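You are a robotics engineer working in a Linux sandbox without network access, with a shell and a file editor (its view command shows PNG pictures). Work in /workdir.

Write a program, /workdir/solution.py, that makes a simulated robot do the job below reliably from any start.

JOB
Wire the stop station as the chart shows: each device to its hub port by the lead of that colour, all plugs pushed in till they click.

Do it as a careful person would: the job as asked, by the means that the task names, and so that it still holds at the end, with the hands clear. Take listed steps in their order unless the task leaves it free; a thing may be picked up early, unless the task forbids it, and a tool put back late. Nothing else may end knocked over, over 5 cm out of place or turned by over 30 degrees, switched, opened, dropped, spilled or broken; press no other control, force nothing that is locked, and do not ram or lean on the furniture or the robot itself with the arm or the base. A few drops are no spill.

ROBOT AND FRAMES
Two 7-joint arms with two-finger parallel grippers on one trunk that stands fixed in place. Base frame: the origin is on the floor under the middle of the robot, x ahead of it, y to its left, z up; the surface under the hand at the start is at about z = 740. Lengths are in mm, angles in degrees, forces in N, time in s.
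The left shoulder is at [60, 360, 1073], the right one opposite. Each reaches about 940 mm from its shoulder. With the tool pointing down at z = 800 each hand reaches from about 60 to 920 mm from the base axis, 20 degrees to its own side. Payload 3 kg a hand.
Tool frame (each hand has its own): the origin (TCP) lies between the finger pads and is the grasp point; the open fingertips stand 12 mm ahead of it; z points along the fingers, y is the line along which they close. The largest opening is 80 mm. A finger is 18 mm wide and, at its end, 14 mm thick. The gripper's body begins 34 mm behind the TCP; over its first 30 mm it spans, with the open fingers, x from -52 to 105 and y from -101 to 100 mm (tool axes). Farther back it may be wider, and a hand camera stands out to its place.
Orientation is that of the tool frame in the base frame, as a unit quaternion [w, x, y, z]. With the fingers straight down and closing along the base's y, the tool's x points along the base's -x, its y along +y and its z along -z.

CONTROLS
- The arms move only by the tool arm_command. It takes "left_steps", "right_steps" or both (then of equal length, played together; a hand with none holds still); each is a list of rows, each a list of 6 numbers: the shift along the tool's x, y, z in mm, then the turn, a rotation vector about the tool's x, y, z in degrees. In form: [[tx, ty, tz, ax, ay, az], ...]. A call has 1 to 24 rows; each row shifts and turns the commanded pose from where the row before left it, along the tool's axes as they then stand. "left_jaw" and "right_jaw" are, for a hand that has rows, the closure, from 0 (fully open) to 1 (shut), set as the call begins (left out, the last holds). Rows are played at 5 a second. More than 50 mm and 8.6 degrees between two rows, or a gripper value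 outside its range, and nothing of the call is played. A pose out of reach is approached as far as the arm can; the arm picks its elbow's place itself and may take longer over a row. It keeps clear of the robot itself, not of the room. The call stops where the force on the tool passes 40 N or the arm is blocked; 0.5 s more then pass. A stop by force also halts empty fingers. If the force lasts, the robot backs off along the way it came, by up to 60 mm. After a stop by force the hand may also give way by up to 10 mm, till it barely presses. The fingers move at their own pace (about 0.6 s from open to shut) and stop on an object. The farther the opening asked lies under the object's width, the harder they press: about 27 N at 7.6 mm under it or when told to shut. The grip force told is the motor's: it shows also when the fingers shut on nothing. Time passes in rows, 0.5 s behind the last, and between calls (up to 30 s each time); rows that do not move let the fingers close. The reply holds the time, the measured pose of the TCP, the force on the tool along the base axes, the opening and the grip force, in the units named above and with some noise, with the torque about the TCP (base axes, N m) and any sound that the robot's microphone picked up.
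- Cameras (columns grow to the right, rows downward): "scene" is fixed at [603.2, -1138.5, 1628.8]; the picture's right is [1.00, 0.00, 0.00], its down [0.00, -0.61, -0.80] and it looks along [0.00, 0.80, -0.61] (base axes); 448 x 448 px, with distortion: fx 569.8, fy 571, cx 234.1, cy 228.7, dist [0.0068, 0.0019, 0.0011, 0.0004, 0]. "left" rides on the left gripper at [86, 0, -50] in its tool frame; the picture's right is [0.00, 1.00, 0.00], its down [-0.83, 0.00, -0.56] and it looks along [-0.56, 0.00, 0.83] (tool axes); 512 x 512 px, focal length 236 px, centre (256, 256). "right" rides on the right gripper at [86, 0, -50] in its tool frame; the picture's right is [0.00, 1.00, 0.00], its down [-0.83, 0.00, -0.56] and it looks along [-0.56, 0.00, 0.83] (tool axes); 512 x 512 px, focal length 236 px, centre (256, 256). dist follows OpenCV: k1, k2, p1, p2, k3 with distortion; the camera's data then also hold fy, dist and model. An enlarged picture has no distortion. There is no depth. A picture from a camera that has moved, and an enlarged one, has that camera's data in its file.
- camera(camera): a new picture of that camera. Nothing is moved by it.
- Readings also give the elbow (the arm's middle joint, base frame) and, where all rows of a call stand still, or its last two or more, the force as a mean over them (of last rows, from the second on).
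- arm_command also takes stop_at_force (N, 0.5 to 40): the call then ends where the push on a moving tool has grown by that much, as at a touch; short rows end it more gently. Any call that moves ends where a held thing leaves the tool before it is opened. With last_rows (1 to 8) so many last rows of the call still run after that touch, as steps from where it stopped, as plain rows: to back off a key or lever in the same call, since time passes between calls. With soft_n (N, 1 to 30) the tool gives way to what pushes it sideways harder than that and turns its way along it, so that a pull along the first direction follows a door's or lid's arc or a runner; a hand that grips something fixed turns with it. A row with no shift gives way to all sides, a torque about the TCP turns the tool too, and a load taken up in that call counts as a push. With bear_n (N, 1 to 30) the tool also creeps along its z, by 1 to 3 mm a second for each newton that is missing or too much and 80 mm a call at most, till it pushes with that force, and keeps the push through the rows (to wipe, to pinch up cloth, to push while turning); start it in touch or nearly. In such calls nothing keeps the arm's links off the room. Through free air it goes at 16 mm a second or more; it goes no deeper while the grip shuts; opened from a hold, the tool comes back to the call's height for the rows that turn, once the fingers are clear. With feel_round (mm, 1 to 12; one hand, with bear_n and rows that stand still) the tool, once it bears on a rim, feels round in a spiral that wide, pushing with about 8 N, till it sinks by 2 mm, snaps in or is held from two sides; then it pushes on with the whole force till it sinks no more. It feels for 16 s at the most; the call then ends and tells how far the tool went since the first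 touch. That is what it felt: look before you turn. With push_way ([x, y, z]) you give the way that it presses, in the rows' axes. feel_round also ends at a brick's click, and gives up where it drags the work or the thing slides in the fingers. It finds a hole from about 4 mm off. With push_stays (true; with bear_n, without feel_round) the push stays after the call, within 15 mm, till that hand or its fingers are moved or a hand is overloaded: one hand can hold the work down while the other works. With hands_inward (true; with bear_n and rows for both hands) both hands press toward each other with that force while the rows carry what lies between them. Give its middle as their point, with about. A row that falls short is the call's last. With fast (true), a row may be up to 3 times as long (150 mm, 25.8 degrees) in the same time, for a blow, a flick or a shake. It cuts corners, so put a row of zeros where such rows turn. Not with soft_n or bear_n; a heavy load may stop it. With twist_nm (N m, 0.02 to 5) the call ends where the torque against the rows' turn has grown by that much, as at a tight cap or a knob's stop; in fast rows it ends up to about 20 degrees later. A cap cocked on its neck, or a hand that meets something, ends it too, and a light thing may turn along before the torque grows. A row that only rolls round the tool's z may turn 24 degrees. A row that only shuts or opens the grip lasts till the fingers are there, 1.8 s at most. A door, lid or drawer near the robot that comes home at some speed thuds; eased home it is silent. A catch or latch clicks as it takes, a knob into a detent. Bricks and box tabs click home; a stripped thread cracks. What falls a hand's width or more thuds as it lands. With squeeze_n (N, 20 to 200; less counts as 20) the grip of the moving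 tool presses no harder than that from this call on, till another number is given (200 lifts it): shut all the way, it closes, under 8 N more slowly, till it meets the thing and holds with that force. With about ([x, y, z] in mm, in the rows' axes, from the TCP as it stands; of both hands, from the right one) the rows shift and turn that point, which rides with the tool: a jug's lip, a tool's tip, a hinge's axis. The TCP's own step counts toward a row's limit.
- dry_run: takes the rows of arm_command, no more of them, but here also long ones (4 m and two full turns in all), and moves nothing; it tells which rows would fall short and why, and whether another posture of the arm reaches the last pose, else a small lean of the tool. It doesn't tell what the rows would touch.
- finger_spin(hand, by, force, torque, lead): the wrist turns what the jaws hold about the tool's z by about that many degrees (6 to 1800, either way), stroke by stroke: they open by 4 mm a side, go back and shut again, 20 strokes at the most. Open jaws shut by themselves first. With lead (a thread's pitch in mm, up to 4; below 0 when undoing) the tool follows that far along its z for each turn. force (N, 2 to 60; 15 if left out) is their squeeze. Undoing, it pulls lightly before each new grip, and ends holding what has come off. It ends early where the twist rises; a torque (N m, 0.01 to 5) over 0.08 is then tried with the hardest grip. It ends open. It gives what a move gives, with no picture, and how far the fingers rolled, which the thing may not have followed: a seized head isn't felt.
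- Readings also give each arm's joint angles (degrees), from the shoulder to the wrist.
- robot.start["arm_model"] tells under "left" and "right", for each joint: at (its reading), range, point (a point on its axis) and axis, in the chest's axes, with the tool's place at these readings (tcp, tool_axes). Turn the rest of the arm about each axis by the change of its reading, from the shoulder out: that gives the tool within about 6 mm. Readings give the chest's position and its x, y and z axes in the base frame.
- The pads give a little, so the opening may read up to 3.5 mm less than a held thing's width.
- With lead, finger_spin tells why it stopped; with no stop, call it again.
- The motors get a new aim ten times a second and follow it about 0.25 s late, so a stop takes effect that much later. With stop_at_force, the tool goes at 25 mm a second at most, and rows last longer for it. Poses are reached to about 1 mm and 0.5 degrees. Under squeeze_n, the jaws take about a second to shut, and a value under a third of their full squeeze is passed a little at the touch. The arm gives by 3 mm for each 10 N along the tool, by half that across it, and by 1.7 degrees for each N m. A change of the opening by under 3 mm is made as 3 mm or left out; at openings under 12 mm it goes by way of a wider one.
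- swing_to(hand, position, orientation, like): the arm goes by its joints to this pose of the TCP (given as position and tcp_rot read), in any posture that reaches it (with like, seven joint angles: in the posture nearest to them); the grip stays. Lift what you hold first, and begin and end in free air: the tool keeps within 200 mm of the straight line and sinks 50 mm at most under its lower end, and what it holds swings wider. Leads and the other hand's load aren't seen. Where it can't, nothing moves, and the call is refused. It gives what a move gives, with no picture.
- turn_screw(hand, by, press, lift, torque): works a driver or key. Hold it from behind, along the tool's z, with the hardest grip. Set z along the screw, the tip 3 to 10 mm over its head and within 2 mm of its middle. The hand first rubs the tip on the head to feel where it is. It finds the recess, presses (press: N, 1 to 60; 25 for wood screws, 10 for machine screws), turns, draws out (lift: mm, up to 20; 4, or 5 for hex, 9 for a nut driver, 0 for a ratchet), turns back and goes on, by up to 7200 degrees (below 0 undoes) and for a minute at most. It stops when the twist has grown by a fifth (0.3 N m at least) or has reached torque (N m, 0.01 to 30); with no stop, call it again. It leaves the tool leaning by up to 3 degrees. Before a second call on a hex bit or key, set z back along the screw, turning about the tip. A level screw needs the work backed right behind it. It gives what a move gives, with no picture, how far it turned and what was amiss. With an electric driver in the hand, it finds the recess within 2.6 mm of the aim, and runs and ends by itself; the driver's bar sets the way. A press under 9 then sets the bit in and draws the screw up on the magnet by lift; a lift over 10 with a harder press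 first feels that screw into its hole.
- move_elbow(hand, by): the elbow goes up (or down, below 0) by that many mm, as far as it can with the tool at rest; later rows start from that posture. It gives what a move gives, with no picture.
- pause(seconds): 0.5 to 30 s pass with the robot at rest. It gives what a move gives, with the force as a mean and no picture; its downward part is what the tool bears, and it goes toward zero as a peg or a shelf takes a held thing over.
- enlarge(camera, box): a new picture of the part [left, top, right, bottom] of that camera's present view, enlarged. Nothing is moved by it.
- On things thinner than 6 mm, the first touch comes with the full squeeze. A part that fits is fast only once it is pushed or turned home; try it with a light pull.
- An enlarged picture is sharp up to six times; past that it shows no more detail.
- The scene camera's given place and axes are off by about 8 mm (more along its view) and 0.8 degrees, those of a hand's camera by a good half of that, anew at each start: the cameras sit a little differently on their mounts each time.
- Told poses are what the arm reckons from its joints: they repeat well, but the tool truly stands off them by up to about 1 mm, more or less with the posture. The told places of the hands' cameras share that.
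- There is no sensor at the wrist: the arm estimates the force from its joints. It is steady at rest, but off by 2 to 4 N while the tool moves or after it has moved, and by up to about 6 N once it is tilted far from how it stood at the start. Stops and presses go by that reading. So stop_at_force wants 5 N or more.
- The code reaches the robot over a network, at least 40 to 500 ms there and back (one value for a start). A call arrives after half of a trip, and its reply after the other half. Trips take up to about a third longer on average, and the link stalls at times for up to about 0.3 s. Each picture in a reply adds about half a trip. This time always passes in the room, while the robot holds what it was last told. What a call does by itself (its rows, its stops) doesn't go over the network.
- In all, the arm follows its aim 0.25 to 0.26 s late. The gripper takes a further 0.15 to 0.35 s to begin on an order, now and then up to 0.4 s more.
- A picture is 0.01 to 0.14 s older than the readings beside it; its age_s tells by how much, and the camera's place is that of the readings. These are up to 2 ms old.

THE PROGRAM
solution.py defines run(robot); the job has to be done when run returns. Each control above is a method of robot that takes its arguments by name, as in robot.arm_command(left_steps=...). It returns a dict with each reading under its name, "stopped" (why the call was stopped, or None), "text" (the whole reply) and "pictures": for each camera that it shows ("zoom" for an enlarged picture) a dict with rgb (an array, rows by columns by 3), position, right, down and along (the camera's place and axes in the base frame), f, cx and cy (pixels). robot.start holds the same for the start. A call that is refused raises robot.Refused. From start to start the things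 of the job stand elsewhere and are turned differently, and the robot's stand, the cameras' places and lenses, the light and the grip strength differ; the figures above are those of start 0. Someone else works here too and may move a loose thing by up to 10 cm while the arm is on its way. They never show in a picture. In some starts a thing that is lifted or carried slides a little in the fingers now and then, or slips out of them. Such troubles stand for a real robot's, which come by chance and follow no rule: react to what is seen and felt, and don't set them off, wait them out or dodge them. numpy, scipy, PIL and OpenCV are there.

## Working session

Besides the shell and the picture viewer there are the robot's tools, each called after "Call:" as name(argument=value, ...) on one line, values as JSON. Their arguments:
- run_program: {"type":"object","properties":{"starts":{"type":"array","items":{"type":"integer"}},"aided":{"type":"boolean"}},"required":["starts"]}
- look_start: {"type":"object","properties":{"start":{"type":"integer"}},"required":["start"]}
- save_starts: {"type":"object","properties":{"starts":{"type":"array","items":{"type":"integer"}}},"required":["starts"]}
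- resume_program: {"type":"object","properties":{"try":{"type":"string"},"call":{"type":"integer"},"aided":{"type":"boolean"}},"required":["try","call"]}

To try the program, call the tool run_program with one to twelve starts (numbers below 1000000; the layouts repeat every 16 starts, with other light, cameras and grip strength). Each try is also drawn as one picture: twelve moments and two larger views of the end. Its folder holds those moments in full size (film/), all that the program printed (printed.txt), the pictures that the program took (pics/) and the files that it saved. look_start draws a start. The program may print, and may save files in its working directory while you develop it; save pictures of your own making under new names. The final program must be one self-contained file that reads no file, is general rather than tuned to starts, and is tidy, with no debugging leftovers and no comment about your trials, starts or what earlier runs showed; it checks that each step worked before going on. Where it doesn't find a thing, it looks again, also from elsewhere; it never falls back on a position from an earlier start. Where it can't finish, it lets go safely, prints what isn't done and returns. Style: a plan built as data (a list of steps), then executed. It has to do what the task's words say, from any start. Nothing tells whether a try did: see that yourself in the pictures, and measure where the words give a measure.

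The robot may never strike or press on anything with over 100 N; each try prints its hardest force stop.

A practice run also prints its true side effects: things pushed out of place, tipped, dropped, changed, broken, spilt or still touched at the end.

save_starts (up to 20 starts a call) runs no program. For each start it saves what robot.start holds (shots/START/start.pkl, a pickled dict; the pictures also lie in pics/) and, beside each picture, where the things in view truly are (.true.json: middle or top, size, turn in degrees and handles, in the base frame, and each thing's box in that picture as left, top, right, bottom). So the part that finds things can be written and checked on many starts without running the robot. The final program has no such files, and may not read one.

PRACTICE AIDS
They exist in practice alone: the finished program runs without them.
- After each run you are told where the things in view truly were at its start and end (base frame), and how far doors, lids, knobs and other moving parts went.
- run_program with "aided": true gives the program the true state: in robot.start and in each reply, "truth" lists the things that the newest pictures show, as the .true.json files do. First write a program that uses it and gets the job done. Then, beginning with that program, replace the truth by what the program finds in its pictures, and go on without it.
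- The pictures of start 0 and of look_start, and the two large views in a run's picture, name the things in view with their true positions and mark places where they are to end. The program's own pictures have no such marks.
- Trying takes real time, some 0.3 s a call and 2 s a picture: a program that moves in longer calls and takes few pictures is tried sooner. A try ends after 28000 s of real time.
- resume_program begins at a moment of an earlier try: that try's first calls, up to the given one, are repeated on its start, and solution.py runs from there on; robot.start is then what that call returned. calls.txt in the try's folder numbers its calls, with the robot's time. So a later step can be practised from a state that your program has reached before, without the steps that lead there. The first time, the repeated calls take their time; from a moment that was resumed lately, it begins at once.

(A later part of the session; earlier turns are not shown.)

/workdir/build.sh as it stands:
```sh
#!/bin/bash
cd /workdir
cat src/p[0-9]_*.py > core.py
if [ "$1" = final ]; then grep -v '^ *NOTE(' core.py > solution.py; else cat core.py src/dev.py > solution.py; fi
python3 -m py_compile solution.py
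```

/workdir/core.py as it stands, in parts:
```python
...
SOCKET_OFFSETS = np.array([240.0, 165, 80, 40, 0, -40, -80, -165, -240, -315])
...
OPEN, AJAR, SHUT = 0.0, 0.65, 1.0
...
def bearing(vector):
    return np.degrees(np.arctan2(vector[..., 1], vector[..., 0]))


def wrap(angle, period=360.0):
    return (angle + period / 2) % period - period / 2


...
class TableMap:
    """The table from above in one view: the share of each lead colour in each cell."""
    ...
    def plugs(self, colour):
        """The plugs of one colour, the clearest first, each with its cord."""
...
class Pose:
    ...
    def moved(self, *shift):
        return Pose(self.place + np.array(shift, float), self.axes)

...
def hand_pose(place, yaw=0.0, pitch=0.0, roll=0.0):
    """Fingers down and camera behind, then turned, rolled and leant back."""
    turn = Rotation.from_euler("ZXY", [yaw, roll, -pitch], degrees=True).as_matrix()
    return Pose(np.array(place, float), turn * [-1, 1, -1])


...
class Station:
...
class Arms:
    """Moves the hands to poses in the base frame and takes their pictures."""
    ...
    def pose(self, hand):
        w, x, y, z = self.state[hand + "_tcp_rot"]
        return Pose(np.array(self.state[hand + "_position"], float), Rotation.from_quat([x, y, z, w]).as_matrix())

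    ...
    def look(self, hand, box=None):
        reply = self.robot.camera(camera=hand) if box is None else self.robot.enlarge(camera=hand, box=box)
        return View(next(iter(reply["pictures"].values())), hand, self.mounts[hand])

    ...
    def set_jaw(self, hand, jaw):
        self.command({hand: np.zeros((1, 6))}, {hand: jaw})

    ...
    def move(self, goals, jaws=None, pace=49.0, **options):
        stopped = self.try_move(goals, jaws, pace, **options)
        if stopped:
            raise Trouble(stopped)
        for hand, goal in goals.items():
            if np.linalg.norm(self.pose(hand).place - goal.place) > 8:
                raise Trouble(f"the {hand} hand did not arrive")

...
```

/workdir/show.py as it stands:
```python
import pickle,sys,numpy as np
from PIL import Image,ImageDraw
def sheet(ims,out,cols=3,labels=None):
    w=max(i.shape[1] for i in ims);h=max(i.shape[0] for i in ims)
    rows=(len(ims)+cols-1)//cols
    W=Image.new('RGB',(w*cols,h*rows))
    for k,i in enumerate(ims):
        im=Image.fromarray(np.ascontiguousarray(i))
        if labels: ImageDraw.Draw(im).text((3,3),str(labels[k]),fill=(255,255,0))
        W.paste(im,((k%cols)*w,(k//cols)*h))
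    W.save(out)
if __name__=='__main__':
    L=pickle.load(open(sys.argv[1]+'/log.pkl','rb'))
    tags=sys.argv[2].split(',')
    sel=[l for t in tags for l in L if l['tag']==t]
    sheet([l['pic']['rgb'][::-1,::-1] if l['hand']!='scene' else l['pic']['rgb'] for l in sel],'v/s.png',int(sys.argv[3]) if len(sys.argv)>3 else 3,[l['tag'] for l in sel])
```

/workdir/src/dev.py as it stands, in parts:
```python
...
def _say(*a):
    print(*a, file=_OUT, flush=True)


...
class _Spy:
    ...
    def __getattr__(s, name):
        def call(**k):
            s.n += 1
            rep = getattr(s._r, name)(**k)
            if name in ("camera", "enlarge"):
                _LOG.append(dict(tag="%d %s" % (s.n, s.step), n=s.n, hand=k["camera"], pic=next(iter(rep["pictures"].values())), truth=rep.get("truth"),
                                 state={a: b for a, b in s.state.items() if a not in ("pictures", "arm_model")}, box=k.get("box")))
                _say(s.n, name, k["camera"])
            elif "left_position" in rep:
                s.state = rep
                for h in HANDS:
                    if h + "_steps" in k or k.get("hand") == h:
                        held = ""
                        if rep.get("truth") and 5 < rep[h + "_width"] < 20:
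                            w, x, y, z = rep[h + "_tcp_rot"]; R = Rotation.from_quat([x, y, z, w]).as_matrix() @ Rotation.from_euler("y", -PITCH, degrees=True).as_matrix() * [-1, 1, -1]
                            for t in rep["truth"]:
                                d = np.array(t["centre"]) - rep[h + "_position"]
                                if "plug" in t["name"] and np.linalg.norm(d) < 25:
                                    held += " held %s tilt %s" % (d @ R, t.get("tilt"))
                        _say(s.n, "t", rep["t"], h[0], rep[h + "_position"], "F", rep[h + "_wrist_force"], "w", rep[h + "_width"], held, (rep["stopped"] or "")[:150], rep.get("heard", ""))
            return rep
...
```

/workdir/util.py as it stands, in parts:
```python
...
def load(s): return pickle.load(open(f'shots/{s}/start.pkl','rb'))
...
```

Call:
run_program(starts=[0,2,4,14], aided=true)

```text
start 0: the program ran to its end; ended at 40 s after 37 calls; force stops 0; side effects: ss blue lead b is still touched; picture: runs/013_start0/film.png
truly, at the start (base frame, mm): yellow lead middle [609.0, -226.0, 743.0]; yellow plug middle [724.0, -191.0, 747.0], turned -86.0 degrees; yellow plug middle [728.0, -243.0, 747.0], turned -86.0 degrees; green lead middle [442.0, 309.0, 743.0]; green plug middle [555.0, 351.0, 747.0], turned -82.0 degrees; green plug middle [562.0, 299.0, 747.0], turned -82.0 degrees; red lead middle [630.0, -397.0, 743.0]; red plug middle [748.0, -374.0, 747.0], turned -91.0 degrees; red plug middle [747.0, -426.0, 747.0], turned -91.0 degrees; blue lead middle [528.0, -24.0, 743.0]; blue plug middle [607.0, 67.0, 747.0], turned -54.0 degrees; blue plug middle [638.0, 25.0, 747.0], turned -53.0 degrees; white lead middle [607.0, 101.0, 743.0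]; white plug middle [708.0, 100.0, 747.0], turned -79.0 degrees; white plug middle [718.0, 49.0, 747.0], turned -79.0 degrees
truly, at the end (base frame, mm): yellow lead middle [609.0, -226.0, 743.0]; yellow plug middle [724.0, -191.0, 747.0], turned -86.0 degrees; yellow plug middle [728.0, -243.0, 747.0], turned -86.0 degrees; green plug middle [555.0, 351.0, 747.0], turned -82.0 degrees; green plug middle [562.0, 299.0, 747.0], turned -82.0 degrees; red lead middle [630.0, -397.0, 743.0]; red plug middle [748.0, -374.0, 747.0], turned -91.0 degrees; red plug middle [747.0, -426.0, 747.0], turned -91.0 degrees; blue lead middle [516.0, -78.0, 747.0]; blue plug middle [612.0, 59.0, 748.0], turned -43.0 degrees; blue plug middle [616.0, -164.0, 765.0], turned -81.0 degrees; white lead middle [607.0, 101.0, 743.0]; white plug middle [708.0, 100.0, 747.0], turned -79.0 degrees; white plug middle [720.0, 51.0, 748.0], turned -80.0 degrees
TROUBLE take_second_plug the left hand did not arrive

start 2: the program ran to its end; ended at 133 s after 93 calls; force stops 0; side effects: ss green lead a is still touched; picture: runs/013_start2/film.png
truly, at the start (base frame, mm): yellow lead middle [516.0, 15.0, 747.0]; yellow plug middle [640.0, 13.0, 748.0], turned -103.0 degrees; yellow plug middle [620.0, -42.0, 750.0], turned -104.0 degrees; green lead middle [472.0, 472.0, 743.0]; green plug middle [593.0, 475.0, 747.0], turned -101.0 degrees; green plug middle [583.0, 424.0, 747.0], turned -101.0 degrees; red lead middle [609.0, -75.0, 743.0]; red plug middle [723.0, -115.0, 747.0], turned -125.0 degrees; red plug middle [693.0, -158.0, 747.0], turned -125.0 degrees; blue lead middle [542.0, 40.0, 743.0]; blue plug middle [625.0, 127.0, 747.0], turned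 -59.0 degrees; blue plug middle [655.0, 84.0, 747.0], turned -55.0 degrees; white lead middle [610.0, 318.0, 743.0]; white plug middle [696.0, 403.0, 747.0], turned -58.0 degrees; white plug middle [724.0, 358.0, 747.0], turned -58.0 degrees
truly, at the end (base frame, mm): yellow lead middle [516.0, 15.0, 747.0]; yellow plug middle [640.0, 13.0, 748.0], turned -103.0 degrees; yellow plug middle [620.0, -42.0, 750.0], turned -104.0 degrees; green lead middle [480.0, 281.0, 747.0]; green plug middle [544.0, 397.0, 765.0], turned -84.0 degrees; green plug middle [612.0, 171.0, 748.0], turned -121.0 degrees; red lead middle [609.0, -75.0, 743.0]; red plug middle [723.0, -115.0, 747.0], turned -125.0 degrees; red plug middle [693.0, -158.0, 747.0], turned -125.0 degrees; blue lead middle [542.0, 40.0, 743.0]; blue plug middle [625.0, 127.0, 747.0], turned -59.0 degrees; blue plug middle [655.0, 84.0, 747.0], turned -55.0 degrees; white lead middle [627.0, -63.0, 770.0]; white plug middle [727.0, 55.0, 785.0], turned -90.0 degrees; white plug middle [726.0, -180.0, 786.0], turned -90.0 degrees
TROUBLE take_second_plug the green plug no longer lies free

start 4: the program ran to its end; ended at 33 s after 36 calls; force stops 0; side effects: ss white lead b is still touched; picture: runs/013_start4/film.png
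truly, at the start (base frame, mm): yellow lead middle [501.0, -167.0, 743.0]; yellow plug middle [620.0, -188.0, 747.0], turned -112.0 degrees; yellow plug middle [600.0, -236.0, 747.0], turned -112.0 degrees; green lead middle [566.0, 315.0, 743.0]; green plug middle [650.0, 399.0, 747.0], turned -58.0 degrees; green plug middle [680.0, 358.0, 747.0], turned -58.0 degrees; red lead middle [487.0, -253.0, 743.0]; red plug middle [601.0, -292.0, 747.0], turned -122.0 degrees; red plug middle [574.0, -337.0, 747.0], turned -122.0 degrees; blue lead middle [591.0, -3.0, 743.0]; blue plug middle [711.0, 11.0, 747.0], turned -96.0 degrees; blue plug middle [705.0, -41.0, 747.0], turned -96.0 degrees; white lead middle [516.0, 254.0, 747.0]; white plug middle [625.0, 210.0, 747.0], turned 72.0 degrees; white plug middle [593.0, 172.0, 748.0], turned 37.0 degrees
truly, at the end (base frame, mm): yellow lead middle [501.0, -167.0, 743.0]; yellow plug middle [620.0, -188.0, 747.0], turned -112.0 degrees; yellow plug middle [600.0, -236.0, 747.0], turned -112.0 degrees; green lead middle [566.0, 315.0, 743.0]; green plug middle [650.0, 399.0, 747.0], turned -58.0 degrees; green plug middle [680.0, 358.0, 747.0], turned -58.0 degrees; red lead middle [487.0, -253.0, 743.0]; red plug middle [601.0, -292.0, 747.0], turned -122.0 degrees; red plug middle [574.0, -337.0, 747.0], turned -122.0 degrees; blue lead middle [591.0, -3.0, 743.0]; blue plug middle [711.0, 11.0, 747.0], turned -96.0 degrees; blue plug middle [705.0, -41.0, 747.0], turned -96.0 degrees; white lead middle [355.0, 139.0, 730.0]; white plug middle [464.0, 135.0, 748.0], turned 93.0 degrees; white plug middle [438.0, 69.0, 765.0], turned 44.0 degrees; wiring chart middle [1019.0, 88.0, 873.0], turned -103.0 degrees
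TROUBLE take_second_plug the white plug no longer lies free

start 14: the program ran to its end; ended at 91 s after 61 calls; force stops 2, the hardest at 40 N; side effects: ss white lead is still touched; picture: runs/013_start14/film.png
truly, at the start (base frame, mm): yellow lead middle [504.0, -206.0, 743.0]; yellow plug middle [616.0, -161.0, 747.0], turned -81.0 degrees; yellow plug middle [625.0, -212.0, 747.0], turned -81.0 degrees; green lead middle [474.0, 165.0, 743.0]; green plug middle [583.0, 217.0, 747.0], turned -77.0 degrees; green plug middle [595.0, 166.0, 747.0], turned -77.0 degrees; red lead middle [661.0, -497.0, 743.0]; red plug middle [762.0, -431.0, 747.0], turned -69.0 degrees; red plug middle [780.0, -480.0, 747.0], turned -69.0 degrees; blue lead middle [562.0, 8.0, 743.0]; blue plug middle [683.0, 8.0, 747.0], turned -103.0 degrees; blue plug middle [671.0, -43.0, 747.0], turned -103.0 degrees; white lead middle [560.0, 125.0, 743.0]; white plug middle [674.0, 172.0, 747.0], turned -89.0 degrees; white plug middle [675.0, 120.0, 747.0], turned -89.0 degrees
truly, at the end (base frame, mm): yellow lead middle [507.0, -205.0, 743.0]; yellow plug middle [618.0, -161.0, 748.0], turned -86.0 degrees; yellow plug middle [629.0, -217.0, 748.0], turned -84.0 degrees; green lead middle [475.0, 166.0, 743.0]; green plug middle [597.0, 169.0, 748.0], turned -79.0 degrees; red lead middle [661.0, -497.0, 743.0]; red plug middle [762.0, -431.0, 747.0], turned -69.0 degrees; red plug middle [780.0, -480.0, 747.0], turned -69.0 degrees; blue lead middle [678.0, -184.0, 770.0]; blue plug middle [777.0, -65.0, 785.0], turned -90.0 degrees; blue plug middle [776.0, -305.0, 785.0], turned -91.0 degrees; white lead middle [558.0, 123.0, 743.0]; white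 plug middle [673.0, 123.0, 748.0], turned -86.0 degrees
TROUBLE lay_out the cord was missed
```

```bash
cd /workdir; tail -n 12 runs/013_start0/trace.txt; echo; grep -v "camera" runs/013_start2/trace.txt | tail -n +16 | cut -c1-170 | grep -v buried; echo; tail -n 5 runs/013_start4/trace.txt;  grep -v "camera" runs/013_start14/trace.txt | tail -n +16| cut -c1-210| grep -v buried
```

```text
28 t 28.0 r [637.5, 22.7, 772.7] F [0.2, -0.2, 0.5] w 28.2   
29 t 29.6 r [637.7, 22.9, 755.4] F [0.7, 0.6, 0.9] w 28.2   
30 t 30.9 r [638.7, 23.0, 755.4] F [0.1, 1.1, 3.6] w 14.1  held [-5.1  0.7 -5.4] tilt 91  
31 t 32.0 r [638.2, 23.1, 772.1] F [-0.3, -0.5, -3.3] w 14.1  held [-6.   0.9 -5.5] tilt 90  
32 t 34.7 r [615.9, -165.3, 773.5] F [-1.4, 0.3, 0.5] w 14.1  held [-5.6  0.3 -5. ] tilt 90  
  # take_second_plug
33 t 37.8 l [587.9, 53.7, 831.2] F [0.1, -0.5, -0.1] w 27.6   
34 camera left
  # plug(607,67,37 deg,0.92) plug(616,63,46 deg,0.85)
35 t 39.0 l [589.6, 53.0, 827.6] F [1.1, -0.8, 0.4] w 27.6   
36 camera left
37 camera right

17 t 15.6 r [604.2, -149.5, 1079.9] F [0.4, -0.1, -2.4] w 79.9   
20 enlarge left
21 enlarge right
  # lay_out
22 t 18.6 l [504.8, 337.5, 1039.9] F [-0.3, 0.2, 0.2] w 79.9   
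22 t 18.6 r [504.4, -103.8, 1040.0] F [0.0, 1.2, -0.6] w 79.9   
  # 
      7.5 white drag left 5.2 [548. 310.] -> [[505.0, 230.0], [470.0, 210.0]]
      8.4 green drag left 7.8 [421. 509.] -> [[370.0, 389.0], [336.0, 409.0]]
      29.1 yellow drag right 12.5 [440.  42.] -> [[356.0, -375.0], [321.0, -395.0]]
      37.2 red drag right 5.9 [563. -85.] -> [[519.0, -203.0], [480.0, -193.0]] 
25 t 25.1 l [547.8, 310.4, 842.0] F [-2.2, -0.7, 0.7] w 27.7   
25 t 25.1 r [484.0, -240.4, 1000.2] F [-0.6, 1.1, 0.5] w 79.9   
26 t 26.1 l [548.9, 308.9, 771.9] F [-1.6, 0.9, 1.6] w 27.7   
27 t 27.7 l [548.3, 310.5, 752.6] F [-2.5, -0.5, 7.2] w 27.4   
28 t 28.9 l [548.3, 311.3, 752.5] F [-1.5, 1.6, 7.7] w 3.4   
29 t 30.9 l [504.9, 229.6, 787.9] F [0.6, 1.4, 0.6] w 3.4   
30 t 32.3 l [469.5, 209.3, 755.3] F [0.1, 2.0, 1.1] w 3.4   
31 t 33.7 l [469.6, 209.4, 755.4] F [-1.2, 1.8, 1.1] w 28.3   
32 t 35.1 l [469.7, 209.5, 890.1] F [-0.9, -0.8, -3.2] w 28.3   
33 t 37.7 l [505.2, 335.3, 1040.2] F [-0.8, 1.3, 0.0] w 79.9   
33 t 37.7 r [504.4, -104.0, 1040.0] F [-1.6, -0.1, -0.8] w 79.9   
  # 
      -3.7 white take left 0.0 Lplug(635,304,33 deg,0.91) Rplug(665,238,26 deg,0.89) aside[462. 351. 772.]
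      8.7 green drag left 7.8 [421. 509.] -> [[370.0, 389.0], [335.0, 409.0]]
      28.2 yellow drag right 12.3 [440.  43.] -> [[335.0, -375.0], [301.0, -395.0]]
      37.4 red drag right 6.2 [563. -85.] -> [[499.0, -203.0], [460.0, -193.0]] 
  # take_first_plug
36 t 44.3 l [628.8, 301.6, 857.6] F [-2.3, -1.1, 0.2] w 28.3   
36 t 44.3 r [484.3, -238.9, 1000.4] F [-1.7, 1.5, -0.4] w 79.9   
37 t 45.1 l [615.5, 292.0, 831.6] F [-0.7, -0.6, 0.8] w 28.3   
  # plug(635,304,33 deg,0.91) plug(665,305,30 deg,0.77)
39 t 46.3 l [646.4, 294.0, 833.2] F [-3.8, -1.0, -0.6] w 28.3   
  # plug(665,305,30 deg,0.77) plug(668,309,31 deg,0.88)
41 t 47.6 l [661.9, 304.9, 773.6] F [-1.3, 1.2, 0.6] w 28.3   
42 t 49.2 l [662.1, 306.0, 755.4] F [-3.3, -0.6, 7.6] w 28.4   
43 t 50.4 l [661.9, 306.4, 755.4] F [-3.1, 1.0, 7.0] w 14.1  held [-6.2  0.5 -5.7] tilt 90  
44 t 51.4 l [661.8, 306.0, 771.3] F [-1.9, 1.3, -2.2] w 14.1  held [-5.9  0.8 -5.8] tilt 90  
45 t 54.2 l [462.7, 350.3, 773.0] F [-0.9, -0.7, 1.6] w 14.1  held [-6.   0.9 -5.3] tilt 90  
  # take_second_plug
46 t 58.1 r [641.4, 229.2, 833.1] F [-0.7, -1.4, -1.0] w 28.1   
  # plug(665,238,26 deg,0.89) plug(685,193,5 deg,0.79)
48 t 59.8 r [664.0, 191.1, 832.5] F [-1.1, 0.8, -1.2] w 28.1   
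  # plug(685,193,5 deg,0.79) plug(689,194,2 deg,0.84)
50 t 61.2 r [681.3, 193.4, 773.9] F [0.2, 0.3, -1.0] w 28.1   
51 t 62.8 r [682.3, 194.4, 754.9] F [-0.5, 1.3, 1.2] w 28.1   
52 t 64.0 r [682.2, 194.1, 755.0] F [-1.7, -0.6, 3.5] w 14.1  held [-6.3 -0.1 -4.9] tilt 89  
  # carry_to_rail
53 t 65.6 l [461.8, 350.7, 844.5] F [-0.6, 2.3, -0.6] w 14.1  held [-5.5 -0.  -5.1] tilt 90  
53 t 65.6 r [682.1, 193.2, 842.7] F [0.7, 0.7, -2.6] w 14.1  held [-6.   0.8 -4.9] tilt 89  
54 t 69.4 l [692.8, 56.0, 849.6] F [-2.5, -1.0, -1.0] w 14.1  held [-5.7  0.7 -5.1] tilt 90  
54 t 69.4 r [676.4, -192.3, 838.2] F [0.6, -0.2, -2.3] w 14.1  held [-5.4  0.8 -5.3] tilt 89  
  # plug_into_hub
55 t 70.8 l [700.6, 55.2, 793.1] F [-1.5, -0.5, 2.2] w 14.1  held [-6.   0.5 -5.6] tilt 92  
57 t 76.1 l [727.1, 55.9, 793.2] F [-2.2, -0.4, -1.1] w 14.1  held [-6.1  0.8 -5.5] tilt 90 stopped in row 4 (left hand): it sank and bears again, or is held from two sid
  # [26.   0.3  0.4]
58 t 77.3 l [727.1, 55.9, 793.2] F [-2.5, 0.0, -0.5] w 28.1   
59 t 79.1 l [700.7, 67.9, 855.9] F [-3.9, -0.6, -1.4] w 28.1   
  # plug_into_device
60 t 81.5 l [484.6, 239.8, 998.9] F [-1.1, -1.3, -0.1] w 28.1   
61 t 82.5 r [695.4, -182.0, 822.7] F [-1.3, -1.2, -0.9] w 14.1  held [-5.   0.6 -4.9] tilt 89  
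62 t 83.5 r [700.6, -181.8, 793.5] F [-1.0, -1.4, -0.3] w 14.1  held [-5.8  1.2 -5.4] tilt 89  
64 t 88.6 r [726.4, -182.7, 793.3] F [-3.5, -1.0, -0.8] w 14.1  held [-6.   1.2 -4.8] tilt 88 stopped in row 4 (right hand): it sank and bears again, or is held from two 
  # [25.8 -0.6  0.5]
65 t 89.6 r [726.5, -182.7, 793.4] F [-1.7, -0.6, -1.7] w 28.1   
66 t 90.6 r [699.0, -196.0, 855.2] F [-0.3, -0.5, -2.2] w 28.1   
  # lay_out
67 t 91.5 r [698.7, -195.9, 890.3] F [-1.1, -1.7, -2.0] w 28.1   
68 t 93.5 l [504.2, 337.2, 1040.8] F [-0.3, -0.3, 0.1] w 79.8   
68 t 93.5 r [504.1, -103.4, 1040.9] F [0.2, 1.0, -1.3] w 79.9   
  # 
      6.1 green drag left 5.8 [421. 509.] -> [[457.0, 290.0], [419.0, 279.0]]
      28.6 yellow drag right 13.6 [436.  35.] -> [[325.0, 35.0], [358.0, -383.0], [323.0, -403.0]]
      43.8 blue drag left 12.2 [477.  25.] -> [[486.0, 311.0], [448.0, 321.0]] 
71 t 100.2 l [419.6, 509.9, 841.9] F [-1.8, -0.4, 0.3] w 27.9   
71 t 100.2 r [484.7, -239.2, 999.6] F [-1.9, 0.6, -1.0] w 79.9   
72 t 101.9 l [421.2, 510.1, 771.6] F [-2.0, 0.2, 0.7] w 27.9   
73 t 103.5 l [421.1, 509.0, 752.7] F [-3.1, -0.2, 6.4] w 27.7   
74 t 104.8 l [420.9, 509.6, 752.9] F [-2.1, 0.1, 7.7] w 2.9   
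75 t 109.1 l [457.3, 289.5, 789.0] F [-1.7, 0.4, -1.2] w 2.9   
76 t 110.5 l [418.1, 279.1, 755.2] F [-0.6, -0.3, 0.4] w 2.9   
77 t 111.8 l [418.0, 279.0, 755.3] F [-0.4, 0.2, 0.2] w 27.9   
78 t 113.4 l [418.3, 278.8, 888.7] F [-1.8, 0.0, -1.0] w 27.9   
79 t 115.0 l [504.4, 336.3, 1041.1] F [-0.8, -0.4, -0.4] w 79.9   
79 t 115.0 r [504.2, -103.8, 1039.5] F [-1.1, 0.3, -0.9] w 79.9   
  # 
      -5.6 green take left 0.0 Lplug(612,332,21 deg,0.94) Rplug(587,170,-23 deg,0.87) aside[540. 397. 772.]
      44.5 yellow drag right 14.2 [440.  43.] -> [[330.0, 43.0], [355.0, -375.0], [321.0, -395.0]]
      50.0 blue drag left 18.4 [475.  21.] -> [[362.0, 216.0], [327.0, 236.0]] 
  # take_first_plug
82 t 120.0 l [606.3, 330.6, 857.2] F [-1.7, 0.9, -1.4] w 28.3   
82 t 120.0 r [484.6, -240.2, 999.9] F [-0.6, 0.7, -1.1] w 79.9   
83 t 120.9 l [591.8, 324.3, 831.6] F [-0.3, -0.7, 1.6] w 28.3   
  # plug(612,332,21 deg,0.94) plug(632,325,14 deg,0.79)
85 t 122.4 l [625.7, 324.3, 774.0] F [-2.6, 0.9, -1.8] w 28.3   
86 t 124.0 l [625.5, 323.4, 755.3] F [-2.8, -0.4, 4.8] w 28.1   
87 t 125.2 l [625.6, 323.5, 755.3] F [-2.0, -0.9, 6.7] w 13.9  held [-2.8  0.1 -9.6] tilt 90  
88 t 126.2 l [625.2, 323.8, 771.3] F [-2.5, 0.6, -1.3] w 13.9  held [-3.   1.  -9.3] tilt 90  
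89 t 128.1 l [540.3, 396.6, 773.0] F [-1.8, -1.4, 0.2] w 13.9  held [-3.1  0.9 -8.8] tilt 90  
  # take_second_plug
90 t 132.0 r [566.6, 178.2, 833.6] F [-0.3, 1.7, -2.7] w 27.9   
  # plug(587,170,-23 deg,0.87) plug(615,169,-33 deg,0.79)

33 t 32.6 l [604.9, 217.2, 832.3] F [-1.4, 1.6, 0.4] w 27.8   
34 camera left
  # plug(624,210,-18 deg,0.93) None
35 camera left
36 camera right
17 t 19.2 r [654.1, -149.7, 1081.3] F [-0.2, -2.8, 0.0] w 80.0   
20 enlarge left
21 enlarge right
  # lay_out
22 t 23.0 l [554.3, 136.2, 1040.6] F [0.5, 0.4, 0.7] w 80.0   
22 t 23.0 r [554.5, -302.2, 1039.7] F [0.6, 2.0, 0.5] w 80.0   
  # 
      0.3 blue take right 0.0 Lplug(682,7,-14 deg,0.95) Rplug(670,-44,-15 deg,0.96) aside[ 508. -147.  772.]
      0.9 yellow take right 0.0 Lplug(616,-162,9 deg,0.97) Rplug(625,-214,10 deg,0.98) aside[ 517. -372.  772.]
      8.6 green drag left 7.7 [465. 191.] -> [[529.0, 289.0], [495.0, 309.0]]
      11.3 white take right 11.1 Lplug(673,171,2 deg,0.97) Rplug(674,119,2 deg,0.94) aside[547. -24. 772.] 
  # take_first_plug
25 t 28.5 l [535.7, 376.2, 1000.3] F [-0.2, -0.3, 1.6] w 80.0   
25 t 28.5 r [664.0, -44.1, 856.6] F [1.0, 0.0, -0.1] w 27.5   
26 t 29.5 r [649.5, -38.6, 831.8] F [1.0, -0.4, -0.6] w 27.5   
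  # plug(670,-44,-15 deg,0.96) plug(675,-45,-13 deg,0.82)
28 t 31.1 r [667.8, -43.4, 773.6] F [0.2, -0.7, 1.4] w 27.5   
29 t 33.0 r [668.5, -44.4, 754.7] F [0.1, 0.8, 0.6] w 27.5  stopped in row 5 (right hand): the force on the tool passed its limit at 40 N (the readings are from after the stop); the commanded pose is now the me
30 t 34.6 r [668.6, -44.5, 754.8] F [0.2, 0.5, 0.6] w 14.2  held [-5.  -0.2 -6.1] tilt 90  
31 t 35.7 r [669.0, -44.6, 773.2] F [1.3, 0.8, -0.6] w 14.2  held [-4.2  0.1 -6.2] tilt 90  
32 t 38.4 r [508.3, -147.3, 772.3] F [1.6, 1.7, 0.9] w 14.2  held [-4.1 -0.2 -6.5] tilt 90  
  # take_second_plug
33 t 41.6 l [661.3, 11.8, 832.1] F [-0.8, 1.3, 0.7] w 28.1   
  # plug(682,7,-14 deg,0.95) plug(696,-4,-3 deg,0.78)
35 t 43.1 l [688.5, -3.8, 774.4] F [-0.6, 0.7, 0.3] w 28.1   
36 t 44.9 l [688.5, -3.0, 755.0] F [-1.3, -0.5, 5.1] w 28.1   
37 t 46.2 l [688.3, -2.6, 755.0] F [-1.3, 1.0, 5.2] w 14.2  held [-5.1 -0.3 -6.4] tilt 90  
  # carry_to_rail
38 t 48.0 l [688.6, -2.3, 843.0] F [-0.2, 0.7, -1.3] w 14.2  held [-5.3  0.4 -6.2] tilt 90  
38 t 48.0 r [508.3, -147.0, 844.9] F [1.0, 1.3, 0.9] w 14.2  held [-4.4 -0.3 -7.1] tilt 90  
39 t 50.9 l [743.0, -64.5, 846.9] F [-0.6, 1.3, 0.0] w 14.2  held [-4.7 -0.1 -5.3] tilt 89  
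39 t 50.9 r [727.9, -312.2, 837.3] F [0.4, -0.1, -0.6] w 14.2  held [-4.3 -0.4 -6.3] tilt 90  
  # plug_into_hub
40 t 52.4 l [751.2, -64.7, 793.4] F [0.1, -0.7, -0.1] w 14.2  held [-4.6  0.3 -6.2] tilt 90  
42 t 57.7 l [775.3, -63.5, 793.0] F [-0.7, 1.7, 0.6] w 14.2  held [-5.   0.1 -6.6] tilt 89 stopped in row 4 (left hand): it sank and bears again, or is held from two sides; the commanded pose is now the measure
  # [23.6  0.7  0.6]
43 t 59.1 l [775.3, -63.5, 793.0] F [-0.3, 0.8, 0.5] w 28.1   
44 t 60.4 l [747.0, -50.6, 855.5] F [-0.7, -0.1, -0.3] w 28.1   
  # plug_into_device
45 t 63.3 l [535.7, 240.0, 1000.3] F [-1.1, 0.0, -0.6] w 28.1   
46 t 64.4 r [746.7, -307.3, 822.5] F [0.1, -0.6, 0.9] w 14.2  held [-4.4 -0.3 -6.6] tilt 90  
47 t 65.7 r [752.3, -308.4, 791.7] F [0.4, -0.5, -0.7] w 14.2  held [-4.9 -0.2 -6.4] tilt 90  
49 t 72.6 r [774.9, -306.3, 793.1] F [0.0, -1.3, -1.8] w 14.2  held [-5.4 -0.4 -6.2] tilt 89 stopped in row 4 (right hand): it sank and bears again, or is held from two sides; the commanded pose is now the meas
  # [22.7  1.2  0.7]
50 t 73.9 r [774.9, -306.3, 793.2] F [0.3, -1.1, -0.5] w 28.1   
51 t 75.8 r [748.7, -319.2, 856.2] F [0.5, 0.4, -0.5] w 28.1   
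  # lay_out
52 t 76.7 r [747.7, -319.1, 889.3] F [2.4, -0.9, 0.6] w 28.1   
53 t 78.8 l [554.3, 135.9, 1039.6] F [0.1, 2.3, 0.9] w 80.0   
53 t 78.8 r [555.9, -303.8, 1040.6] F [1.0, -0.1, 0.7] w 80.0   
  # 
      5.0 white drag left 4.8 [479. 104.] -> [[512.0, 56.0], [473.0, 46.0]]
      6.8 white take right 6.6 Lplug(674,170,1 deg,0.96) Rplug(675,118,2 deg,0.94) aside[545. -23. 772.]
      7.7 green drag left 7.7 [466. 190.] -> [[529.0, 289.0], [495.0, 309.0]]
      8.3 yellow drag right 7.7 [ 466. -239.] -> [[398.0, -239.0], [452.0, -331.0], [413.0, -342.0]] 
56 t 86.1 l [479.1, 106.0, 841.7] F [-0.7, 0.3, 1.2] w 27.5   
56 t 86.1 r [534.1, -374.4, 1000.2] F [1.3, 1.5, 0.8] w 80.0   
57 t 87.3 l [479.3, 104.1, 771.4] F [-2.0, -0.7, 1.6] w 27.5   
58 t 89.0 l [478.6, 104.3, 752.4] F [-0.9, 0.2, 4.7] w 27.5   
59 t 90.4 l [478.7, 104.2, 752.4] F [-0.7, 1.6, 2.1] w 8.4  stopped in row 1 (left hand): the force on the tool passed its limit at 40 N (the readings are from after the stop); the commanded pose is now the mea
```

```bash
cd /workdir; tail -n 6 runs/013_start0/calls.txt | cut -c1-600; python3 - <<'E'
import pickle
L=pickle.load(open('runs/013_start0/log.pkl','rb'))
print(L[-1]['state']['text'])
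E
cat > sh.py <<'E'
import pickle,sys,numpy as np
from show import sheet
ims=[];labs=[]
cols=4
for a in sys.argv[1:]:
    if a.startswith('c='): cols=int(a[2:]); continue
    run,ns=a.split(':')
    L=pickle.load(open('runs/%s_start%s/log.pkl'%tuple(run.split('.')),'rb'))
    for n in ns.split(','):
        sel=[l for l in L if str(l['n'])==n] if n.isdigit() else ([L[int(n)]] if n[0]=='-' else [l for l in L if n in l['tag']])
        for l in sel:
            ims.append(l['pic']['rgb'][::-1,::-1] if l['hand']!='scene' else l['pic']['rgb']); labs.append(run+' '+l['tag']+' '+l['hand'])
sheet(ims,'v/s.png',cols,labs)
E
python3 sh.py c=3 013.2:34,38,47,80,84,91 013.4:34,35,36
```

```text
32 34.7 s arm_command
33 37.8 s arm_command
34 37.9 s camera
35 39.0 s arm_command
36 39.2 s camera
37 39.4 s camera
t: 39.0
left_position: [589.6, 53.0, 827.6]
left_tcp_rot: [0.203, -0.309, 0.926, 0.071]
left_wrist_force: [1.1, -0.8, 0.4]
left_wrist_torque: [0.02, -0.13, 0.15]
left_width: 27.6
left_grasp_force: 0.0
left_joint angles: [72.9, 38.8, -39.5, 118.8, -2.2, 24.3, 80.0]
left_elbow: [182.8, 139.0, 1278.9]
left hand out of reach, approached as far as the arm can: row 1 (row 1: the arm would meet the other arm; short by 27.0 mm and 4.0 degrees)
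right_position: [615.5, -165.1, 772.8]
right_tcp_rot: [0.213, -0.073, 0.974, 0.018]
right_wrist_force: [2.0, -0.7, -2.0]
right_wrist_torque: [0.08, 0.12, 0.16]
right_width: 14.1
right_grasp_force: 26.9
right_joint angles: [29.9, 37.8, -1.2, 124.9, 51.2, -9.7, -31.8]
right_elbow: [285.1, -232.1, 1272.0]
left joints allow a turn about the tool's z of: [0.0, 0.0]
chest position: [0.0, 0.1, 1073.1]
chest axes: [[1.0, 0.0, 0.0], [0.0, 1.0, 0.0], [0.0, 0.0, 1.0]]
```

View /workdir/v/s.png

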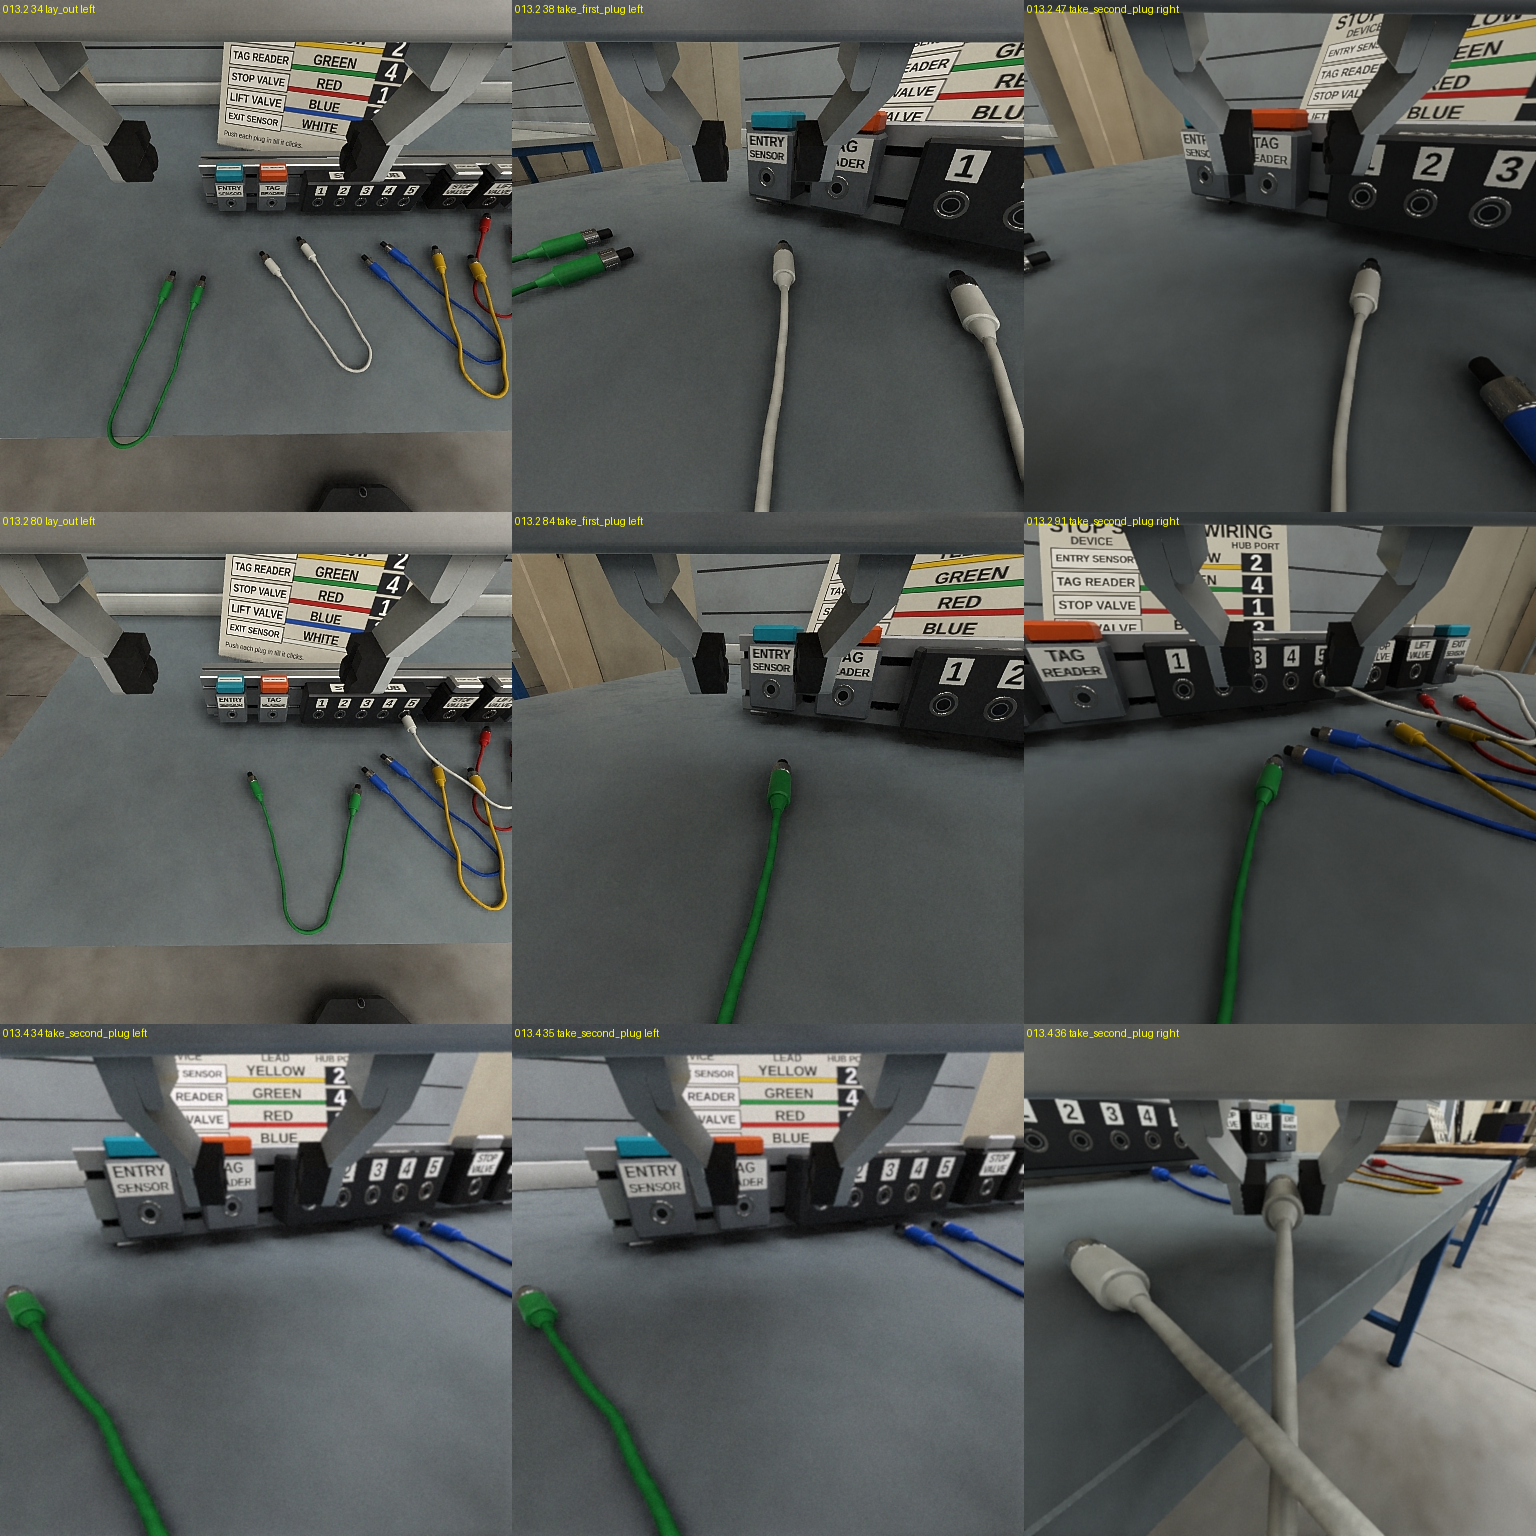

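```bash
cd /workdir; sed -i 's/Rotation.from_quat(\[x, y, z, w\]).as_matrix() @ Rotation.from_euler("y", -PITCH, degrees=True).as_matrix() \* \[-1, 1, -1\]/(Rotation.from_quat([x, y, z, w]).as_matrix() * [-1, 1, -1]) @ Rotation.from_euler("y", PITCH, degrees=True).as_matrix()/' src/dev.py; ./build.sh
cat > exp.sh <<'E'
#!/bin/bash
cd /workdir; ./build.sh; cat core.py $1 src/dev.py > solution.py; python3 -m py_compile solution.py
E
chmod +x exp.sh
cat > e2.py <<'E'

def watch(robot,col,n,dt=1.0):
    for i in range(n):
        r=robot._r.pause(seconds=dt)
        _say('   t',r['t'],[(t['centre'],wrap(t.get('yaw',0)+90,180)) for t in r['truth'] if t['name']==col+' plug'],[t['centre'] for t in r['truth'] if t['name']==col+' lead'])
def run(robot):
    a=Arms(robot)
    a.move({'right':hand_pose([600,-374,900],0),'left':hand_pose([500,350,1000],0)},{'right':AJAR})
    a.look('right')
    def grip(p,yaw):
        a.move({'right':hand_pose([*p,800],yaw)})
        a.move({'right':hand_pose([*p,760],yaw)})
        a.move({'right':hand_pose([*p,753.3],yaw)},pace=2.0)
        a.set_jaw('right',SHUT)
    def drop():
        a.set_jaw('right',AJAR); a.move({'right':a.pose('right').moved(0,0,60)})
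    grip([600,-372],0)
    a.move({'right':hand_pose([450,-372,755],0)},pace=20.0)
    watch(robot,'red',3)
    drop(); watch(robot,'red',8)
    a.look('right')
    r=robot._r.dry_run(right_steps=[[0,-300,0,0,0,0]],left_steps=[[0,-350,200,0,0,0]])
    _say({k:v for k,v in r.items() if k!='truth'})
    a.move({'right':hand_pose([450,-300,1000],0)})
    st=Station(np.stack([np.full(10,745.),35+SOCKET_OFFSETS,np.full(10,785.)],-1),400)
    m=TableMap(a.look('right'),st,[300,-700],[800,0],1.5)
    p=max(m.plugs('red'),key=lambda p:p.place[1]); i=24
    yaw=bearing(p.cord[i-2]-p.cord[i+2]); grip(p.cord[i],yaw)
    a.move({'right':hand_pose([*(p.cord[i]+[30,-170]),790],yaw)},pace=20.0)
    watch(robot,'red',3)
    a.move({'right':hand_pose([*(p.cord[i]+[0,-170]),755],yaw)},pace=20.0)
    watch(robot,'red',3)
    drop(); watch(robot,'red',12)
    a.look('right')
E
./exp.sh e2.py
```

```text
(no output)
```

Call:
run_program(starts=[0], aided=true)

```text
start 0: the program ran to its end; ended at 77 s after 51 calls; force stops 0; side effects: none; picture: runs/014_start0/film.png
truly, at the start (base frame, mm): yellow lead middle [609.0, -226.0, 743.0]; yellow plug middle [724.0, -191.0, 747.0], turned -86.0 degrees; yellow plug middle [728.0, -243.0, 747.0], turned -86.0 degrees; green lead middle [442.0, 309.0, 743.0]; green plug middle [555.0, 351.0, 747.0], turned -82.0 degrees; green plug middle [562.0, 299.0, 747.0], turned -82.0 degrees; red lead middle [630.0, -397.0, 743.0]; red plug middle [748.0, -374.0, 747.0], turned -91.0 degrees; red plug middle [747.0, -426.0, 747.0], turned -91.0 degrees; blue lead middle [528.0, -24.0, 743.0]; blue plug middle [607.0, 67.0, 747.0], turned -54.0 degrees; blue plug middle [638.0, 25.0, 747.0], turned -53.0 degrees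; white lead middle [607.0, 101.0, 743.0]; white plug middle [708.0, 100.0, 747.0], turned -79.0 degrees; white plug middle [718.0, 49.0, 747.0], turned -79.0 degrees
truly, at the end (base frame, mm): yellow lead middle [609.0, -226.0, 743.0]; yellow plug middle [724.0, -191.0, 747.0], turned -86.0 degrees; yellow plug middle [728.0, -243.0, 747.0], turned -86.0 degrees; green lead middle [442.0, 309.0, 743.0]; green plug middle [555.0, 351.0, 747.0], turned -82.0 degrees; green plug middle [562.0, 299.0, 747.0], turned -82.0 degrees; red lead middle [533.0, -551.0, 743.0]; red plug middle [628.0, -480.0, 747.0], turned -61.0 degrees; red plug middle [636.0, -496.0, 747.0], turned -52.0 degrees; blue lead middle [528.0, -24.0, 743.0]; blue plug middle [607.0, 67.0, 747.0], turned -54.0 degrees; blue plug middle [638.0, 25.0, 747.0], turned -53.0 degrees; white lead middle [607.0, 101.0, 743.0]; white plug middle [708.0, 100.0, 747.0], turned -79.0 degrees; white plug middle [718.0, 49.0, 747.0], turned -79.0 degrees
```

```bash
cd /workdir; cat runs/014_start0/trace.txt | cut -c1-900
```

```text
1 t 2.2 l [500.2, 349.6, 1000.2] F [0.9, -0.3, 1.1] w 80.1   
1 t 2.2 r [599.8, -373.8, 899.9] F [0.4, 0.1, -3.3] w 28.2   
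2 camera right
3 t 3.7 r [600.6, -372.2, 800.1] F [-0.3, 0.8, -0.7] w 28.2   
4 t 4.8 r [599.1, -371.7, 760.4] F [0.1, -0.9, -2.7] w 28.2   
5 t 6.6 r [601.6, -371.7, 753.8] F [0.8, 0.4, -0.5] w 28.2   
6 t 7.8 r [601.2, -371.7, 753.6] F [0.7, -0.6, -0.3] w 3.3   
7 t 10.5 r [450.0, -372.0, 754.4] F [-0.4, -0.4, -1.4] w 3.3   
   t 12.2 [([596.0, -358.0, 748.0], 4.0), ([620.0, -415.0, 748.0], 0.0)] [[491.0, -396.0, 744.0]]
   t 13.9 [([596.0, -358.0, 748.0], 4.0), ([620.0, -415.0, 748.0], 0.0)] [[491.0, -396.0, 744.0]]
   t 15.6 [([596.0, -358.0, 748.0], 4.0), ([620.0, -415.0, 748.0], 0.0)] [[491.0, -396.0, 744.0]]
8 t 16.9 r [449.9, -371.9, 754.3] F [-0.5, -0.4, -1.3] w 28.5   
9 t 17.9 r [449.1, -372.4, 814.5] F [-0.1, 0.6, -0.6] w 28.5   
   t 19.6 [([633.0, -370.0, 748.0], 5.0), ([639.0, -400.0, 748.0], 8.0)] [[520.0, -400.0, 743.0]]
   t 21.3 [([646.0, -375.0, 748.0], 3.0), ([649.0, -393.0, 748.0], 11.0)] [[531.0, -399.0, 743.0]]
   t 23.0 [([647.0, -375.0, 747.0], 3.0), ([650.0, -392.0, 747.0], 12.0)] [[533.0, -398.0, 743.0]]
   t 24.6 [([647.0, -375.0, 747.0], 3.0), ([650.0, -392.0, 747.0], 12.0)] [[533.0, -398.0, 743.0]]
   t 26.3 [([647.0, -375.0, 747.0], 3.0), ([650.0, -392.0, 747.0], 12.0)] [[533.0, -398.0, 743.0]]
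   t 28.0 [([647.0, -375.0, 747.0], 3.0), ([650.0, -392.0, 747.0], 12.0)] [[533.0, -398.0, 743.0]]
   t 29.7 [([647.0, -375.0, 747.0], 3.0), ([650.0, -392.0, 747.0], 12.0)] [[533.0, -398.0, 743.0]]
   t 31.4 [([647.0, -375.0, 747.0], 3.0), ([650.0, -392.0, 747.0], 12.0)] [[533.0, -398.0, 743.0]]
10 camera right
{'stopped': None, 'text': 'every row is in reach', 'every row is in reach': '', 'pictures': {}}
11 t 33.7 r [450.0, -299.4, 999.5] F [0.8, -2.5, -3.5] w 28.5   
12 camera right
13 t 36.0 r [500.9, -379.4, 800.0] F [1.6, -0.3, -0.7] w 28.5   
14 t 37.1 r [500.1, -380.5, 760.5] F [1.2, 0.6, -0.1] w 28.5   
15 t 38.8 r [499.7, -379.6, 753.2] F [-1.1, 1.3, -2.4] w 28.5   
16 t 40.0 r [499.7, -379.6, 753.2] F [-1.0, 1.3, -2.4] w 3.3   
17 t 43.1 r [529.5, -550.3, 789.6] F [0.1, 0.0, -2.8] w 3.3   
   t 44.8 [([631.0, -459.0, 752.0], 50.0), ([646.0, -465.0, 747.0], 50.0)] [[558.0, -541.0, 758.0]]
   t 46.5 [([631.0, -459.0, 752.0], 50.0), ([646.0, -465.0, 747.0], 50.0)] [[558.0, -541.0, 758.0]]
   t 48.2 [([631.0, -459.0, 752.0], 51.0), ([646.0, -465.0, 747.0], 50.0)] [[558.0, -541.0, 758.0]]
18 t 49.4 r [500.5, -550.3, 755.0] F [1.0, -1.0, -2.5] w 3.3   
   t 51.1 [([627.0, -482.0, 747.0], 40.0), ([636.0, -495.0, 747.0], 38.0)] [[534.0, -552.0, 744.0]]
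   t 52.8 [([627.0, -482.0, 747.0], 40.0), ([635.0, -495.0, 747.0], 38.0)] [[534.0, -552.0, 744.0]]
   t 54.5 [([627.0, -482.0, 747.0], 40.0), ([635.0, -495.0, 747.0], 38.0)] [[534.0, -552.0, 744.0]]
19 t 55.8 r [500.6, -550.3, 755.1] F [0.9, -1.0, -2.5] w 28.5   
20 t 56.9 r [500.3, -550.4, 814.2] F [-0.1, -1.1, -1.9] w 28.5   
   t 58.5 [([628.0, -480.0, 747.0], 29.0), ([636.0, -496.0, 747.0], 38.0)] [[533.0, -551.0, 743.0]]
   t 60.2 [([628.0, -480.0, 747.0], 29.0), ([636.0, -496.0, 747.0], 38.0)] [[533.0, -551.0, 743.0]]
   t 61.9 [([628.0, -480.0, 747.0], 29.0), ([636.0, -496.0, 747.0], 38.0)] [[533.0, -551.0, 743.0]]
   t 63.6 [([628.0, -480.0, 747.0], 29.0), ([636.0, -496.0, 747.0], 38.0)] [[533.0, -551.0, 743.0]]
   t 65.2 [([628.0, -480.0, 747.0], 29.0), ([636.0, -496.0, 747.0], 38.0)] [[533.0, -551.0, 743.0]]
   t 66.9 [([628.0, -480.0, 747.0], 29.0), ([636.0, -496.0, 747.0], 38.0)] [[533.0, -551.0, 743.0]]
   t 68.6 [([628.0, -480.0, 747.0], 29.0), ([636.0, -496.0, 747.0], 38.0)] [[533.0, -551.0, 743.0]]
   t 70.3 [([628.0, -480.0, 747.0], 29.0), ([636.0, -496.0, 747.0], 38.0)] [[533.0, -551.0, 743.0]]
   t 72.0 [([628.0, -480.0, 747.0], 29.0), ([636.0, -496.0, 747.0], 38.0)] [[533.0, -551.0, 743.0]]
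   t 73.6 [([628.0, -480.0, 747.0], 29.0), ([636.0, -496.0, 747.0], 38.0)] [[533.0, -551.0, 743.0]]
   t 75.3 [([628.0, -480.0, 747.0], 29.0), ([636.0, -496.0, 747.0], 38.0)] [[533.0, -551.0, 743.0]]
   t 77.0 [([628.0, -480.0, 747.0], 29.0), ([636.0, -496.0, 747.0], 38.0)] [[533.0, -551.0, 743.0]]
21 camera right
```

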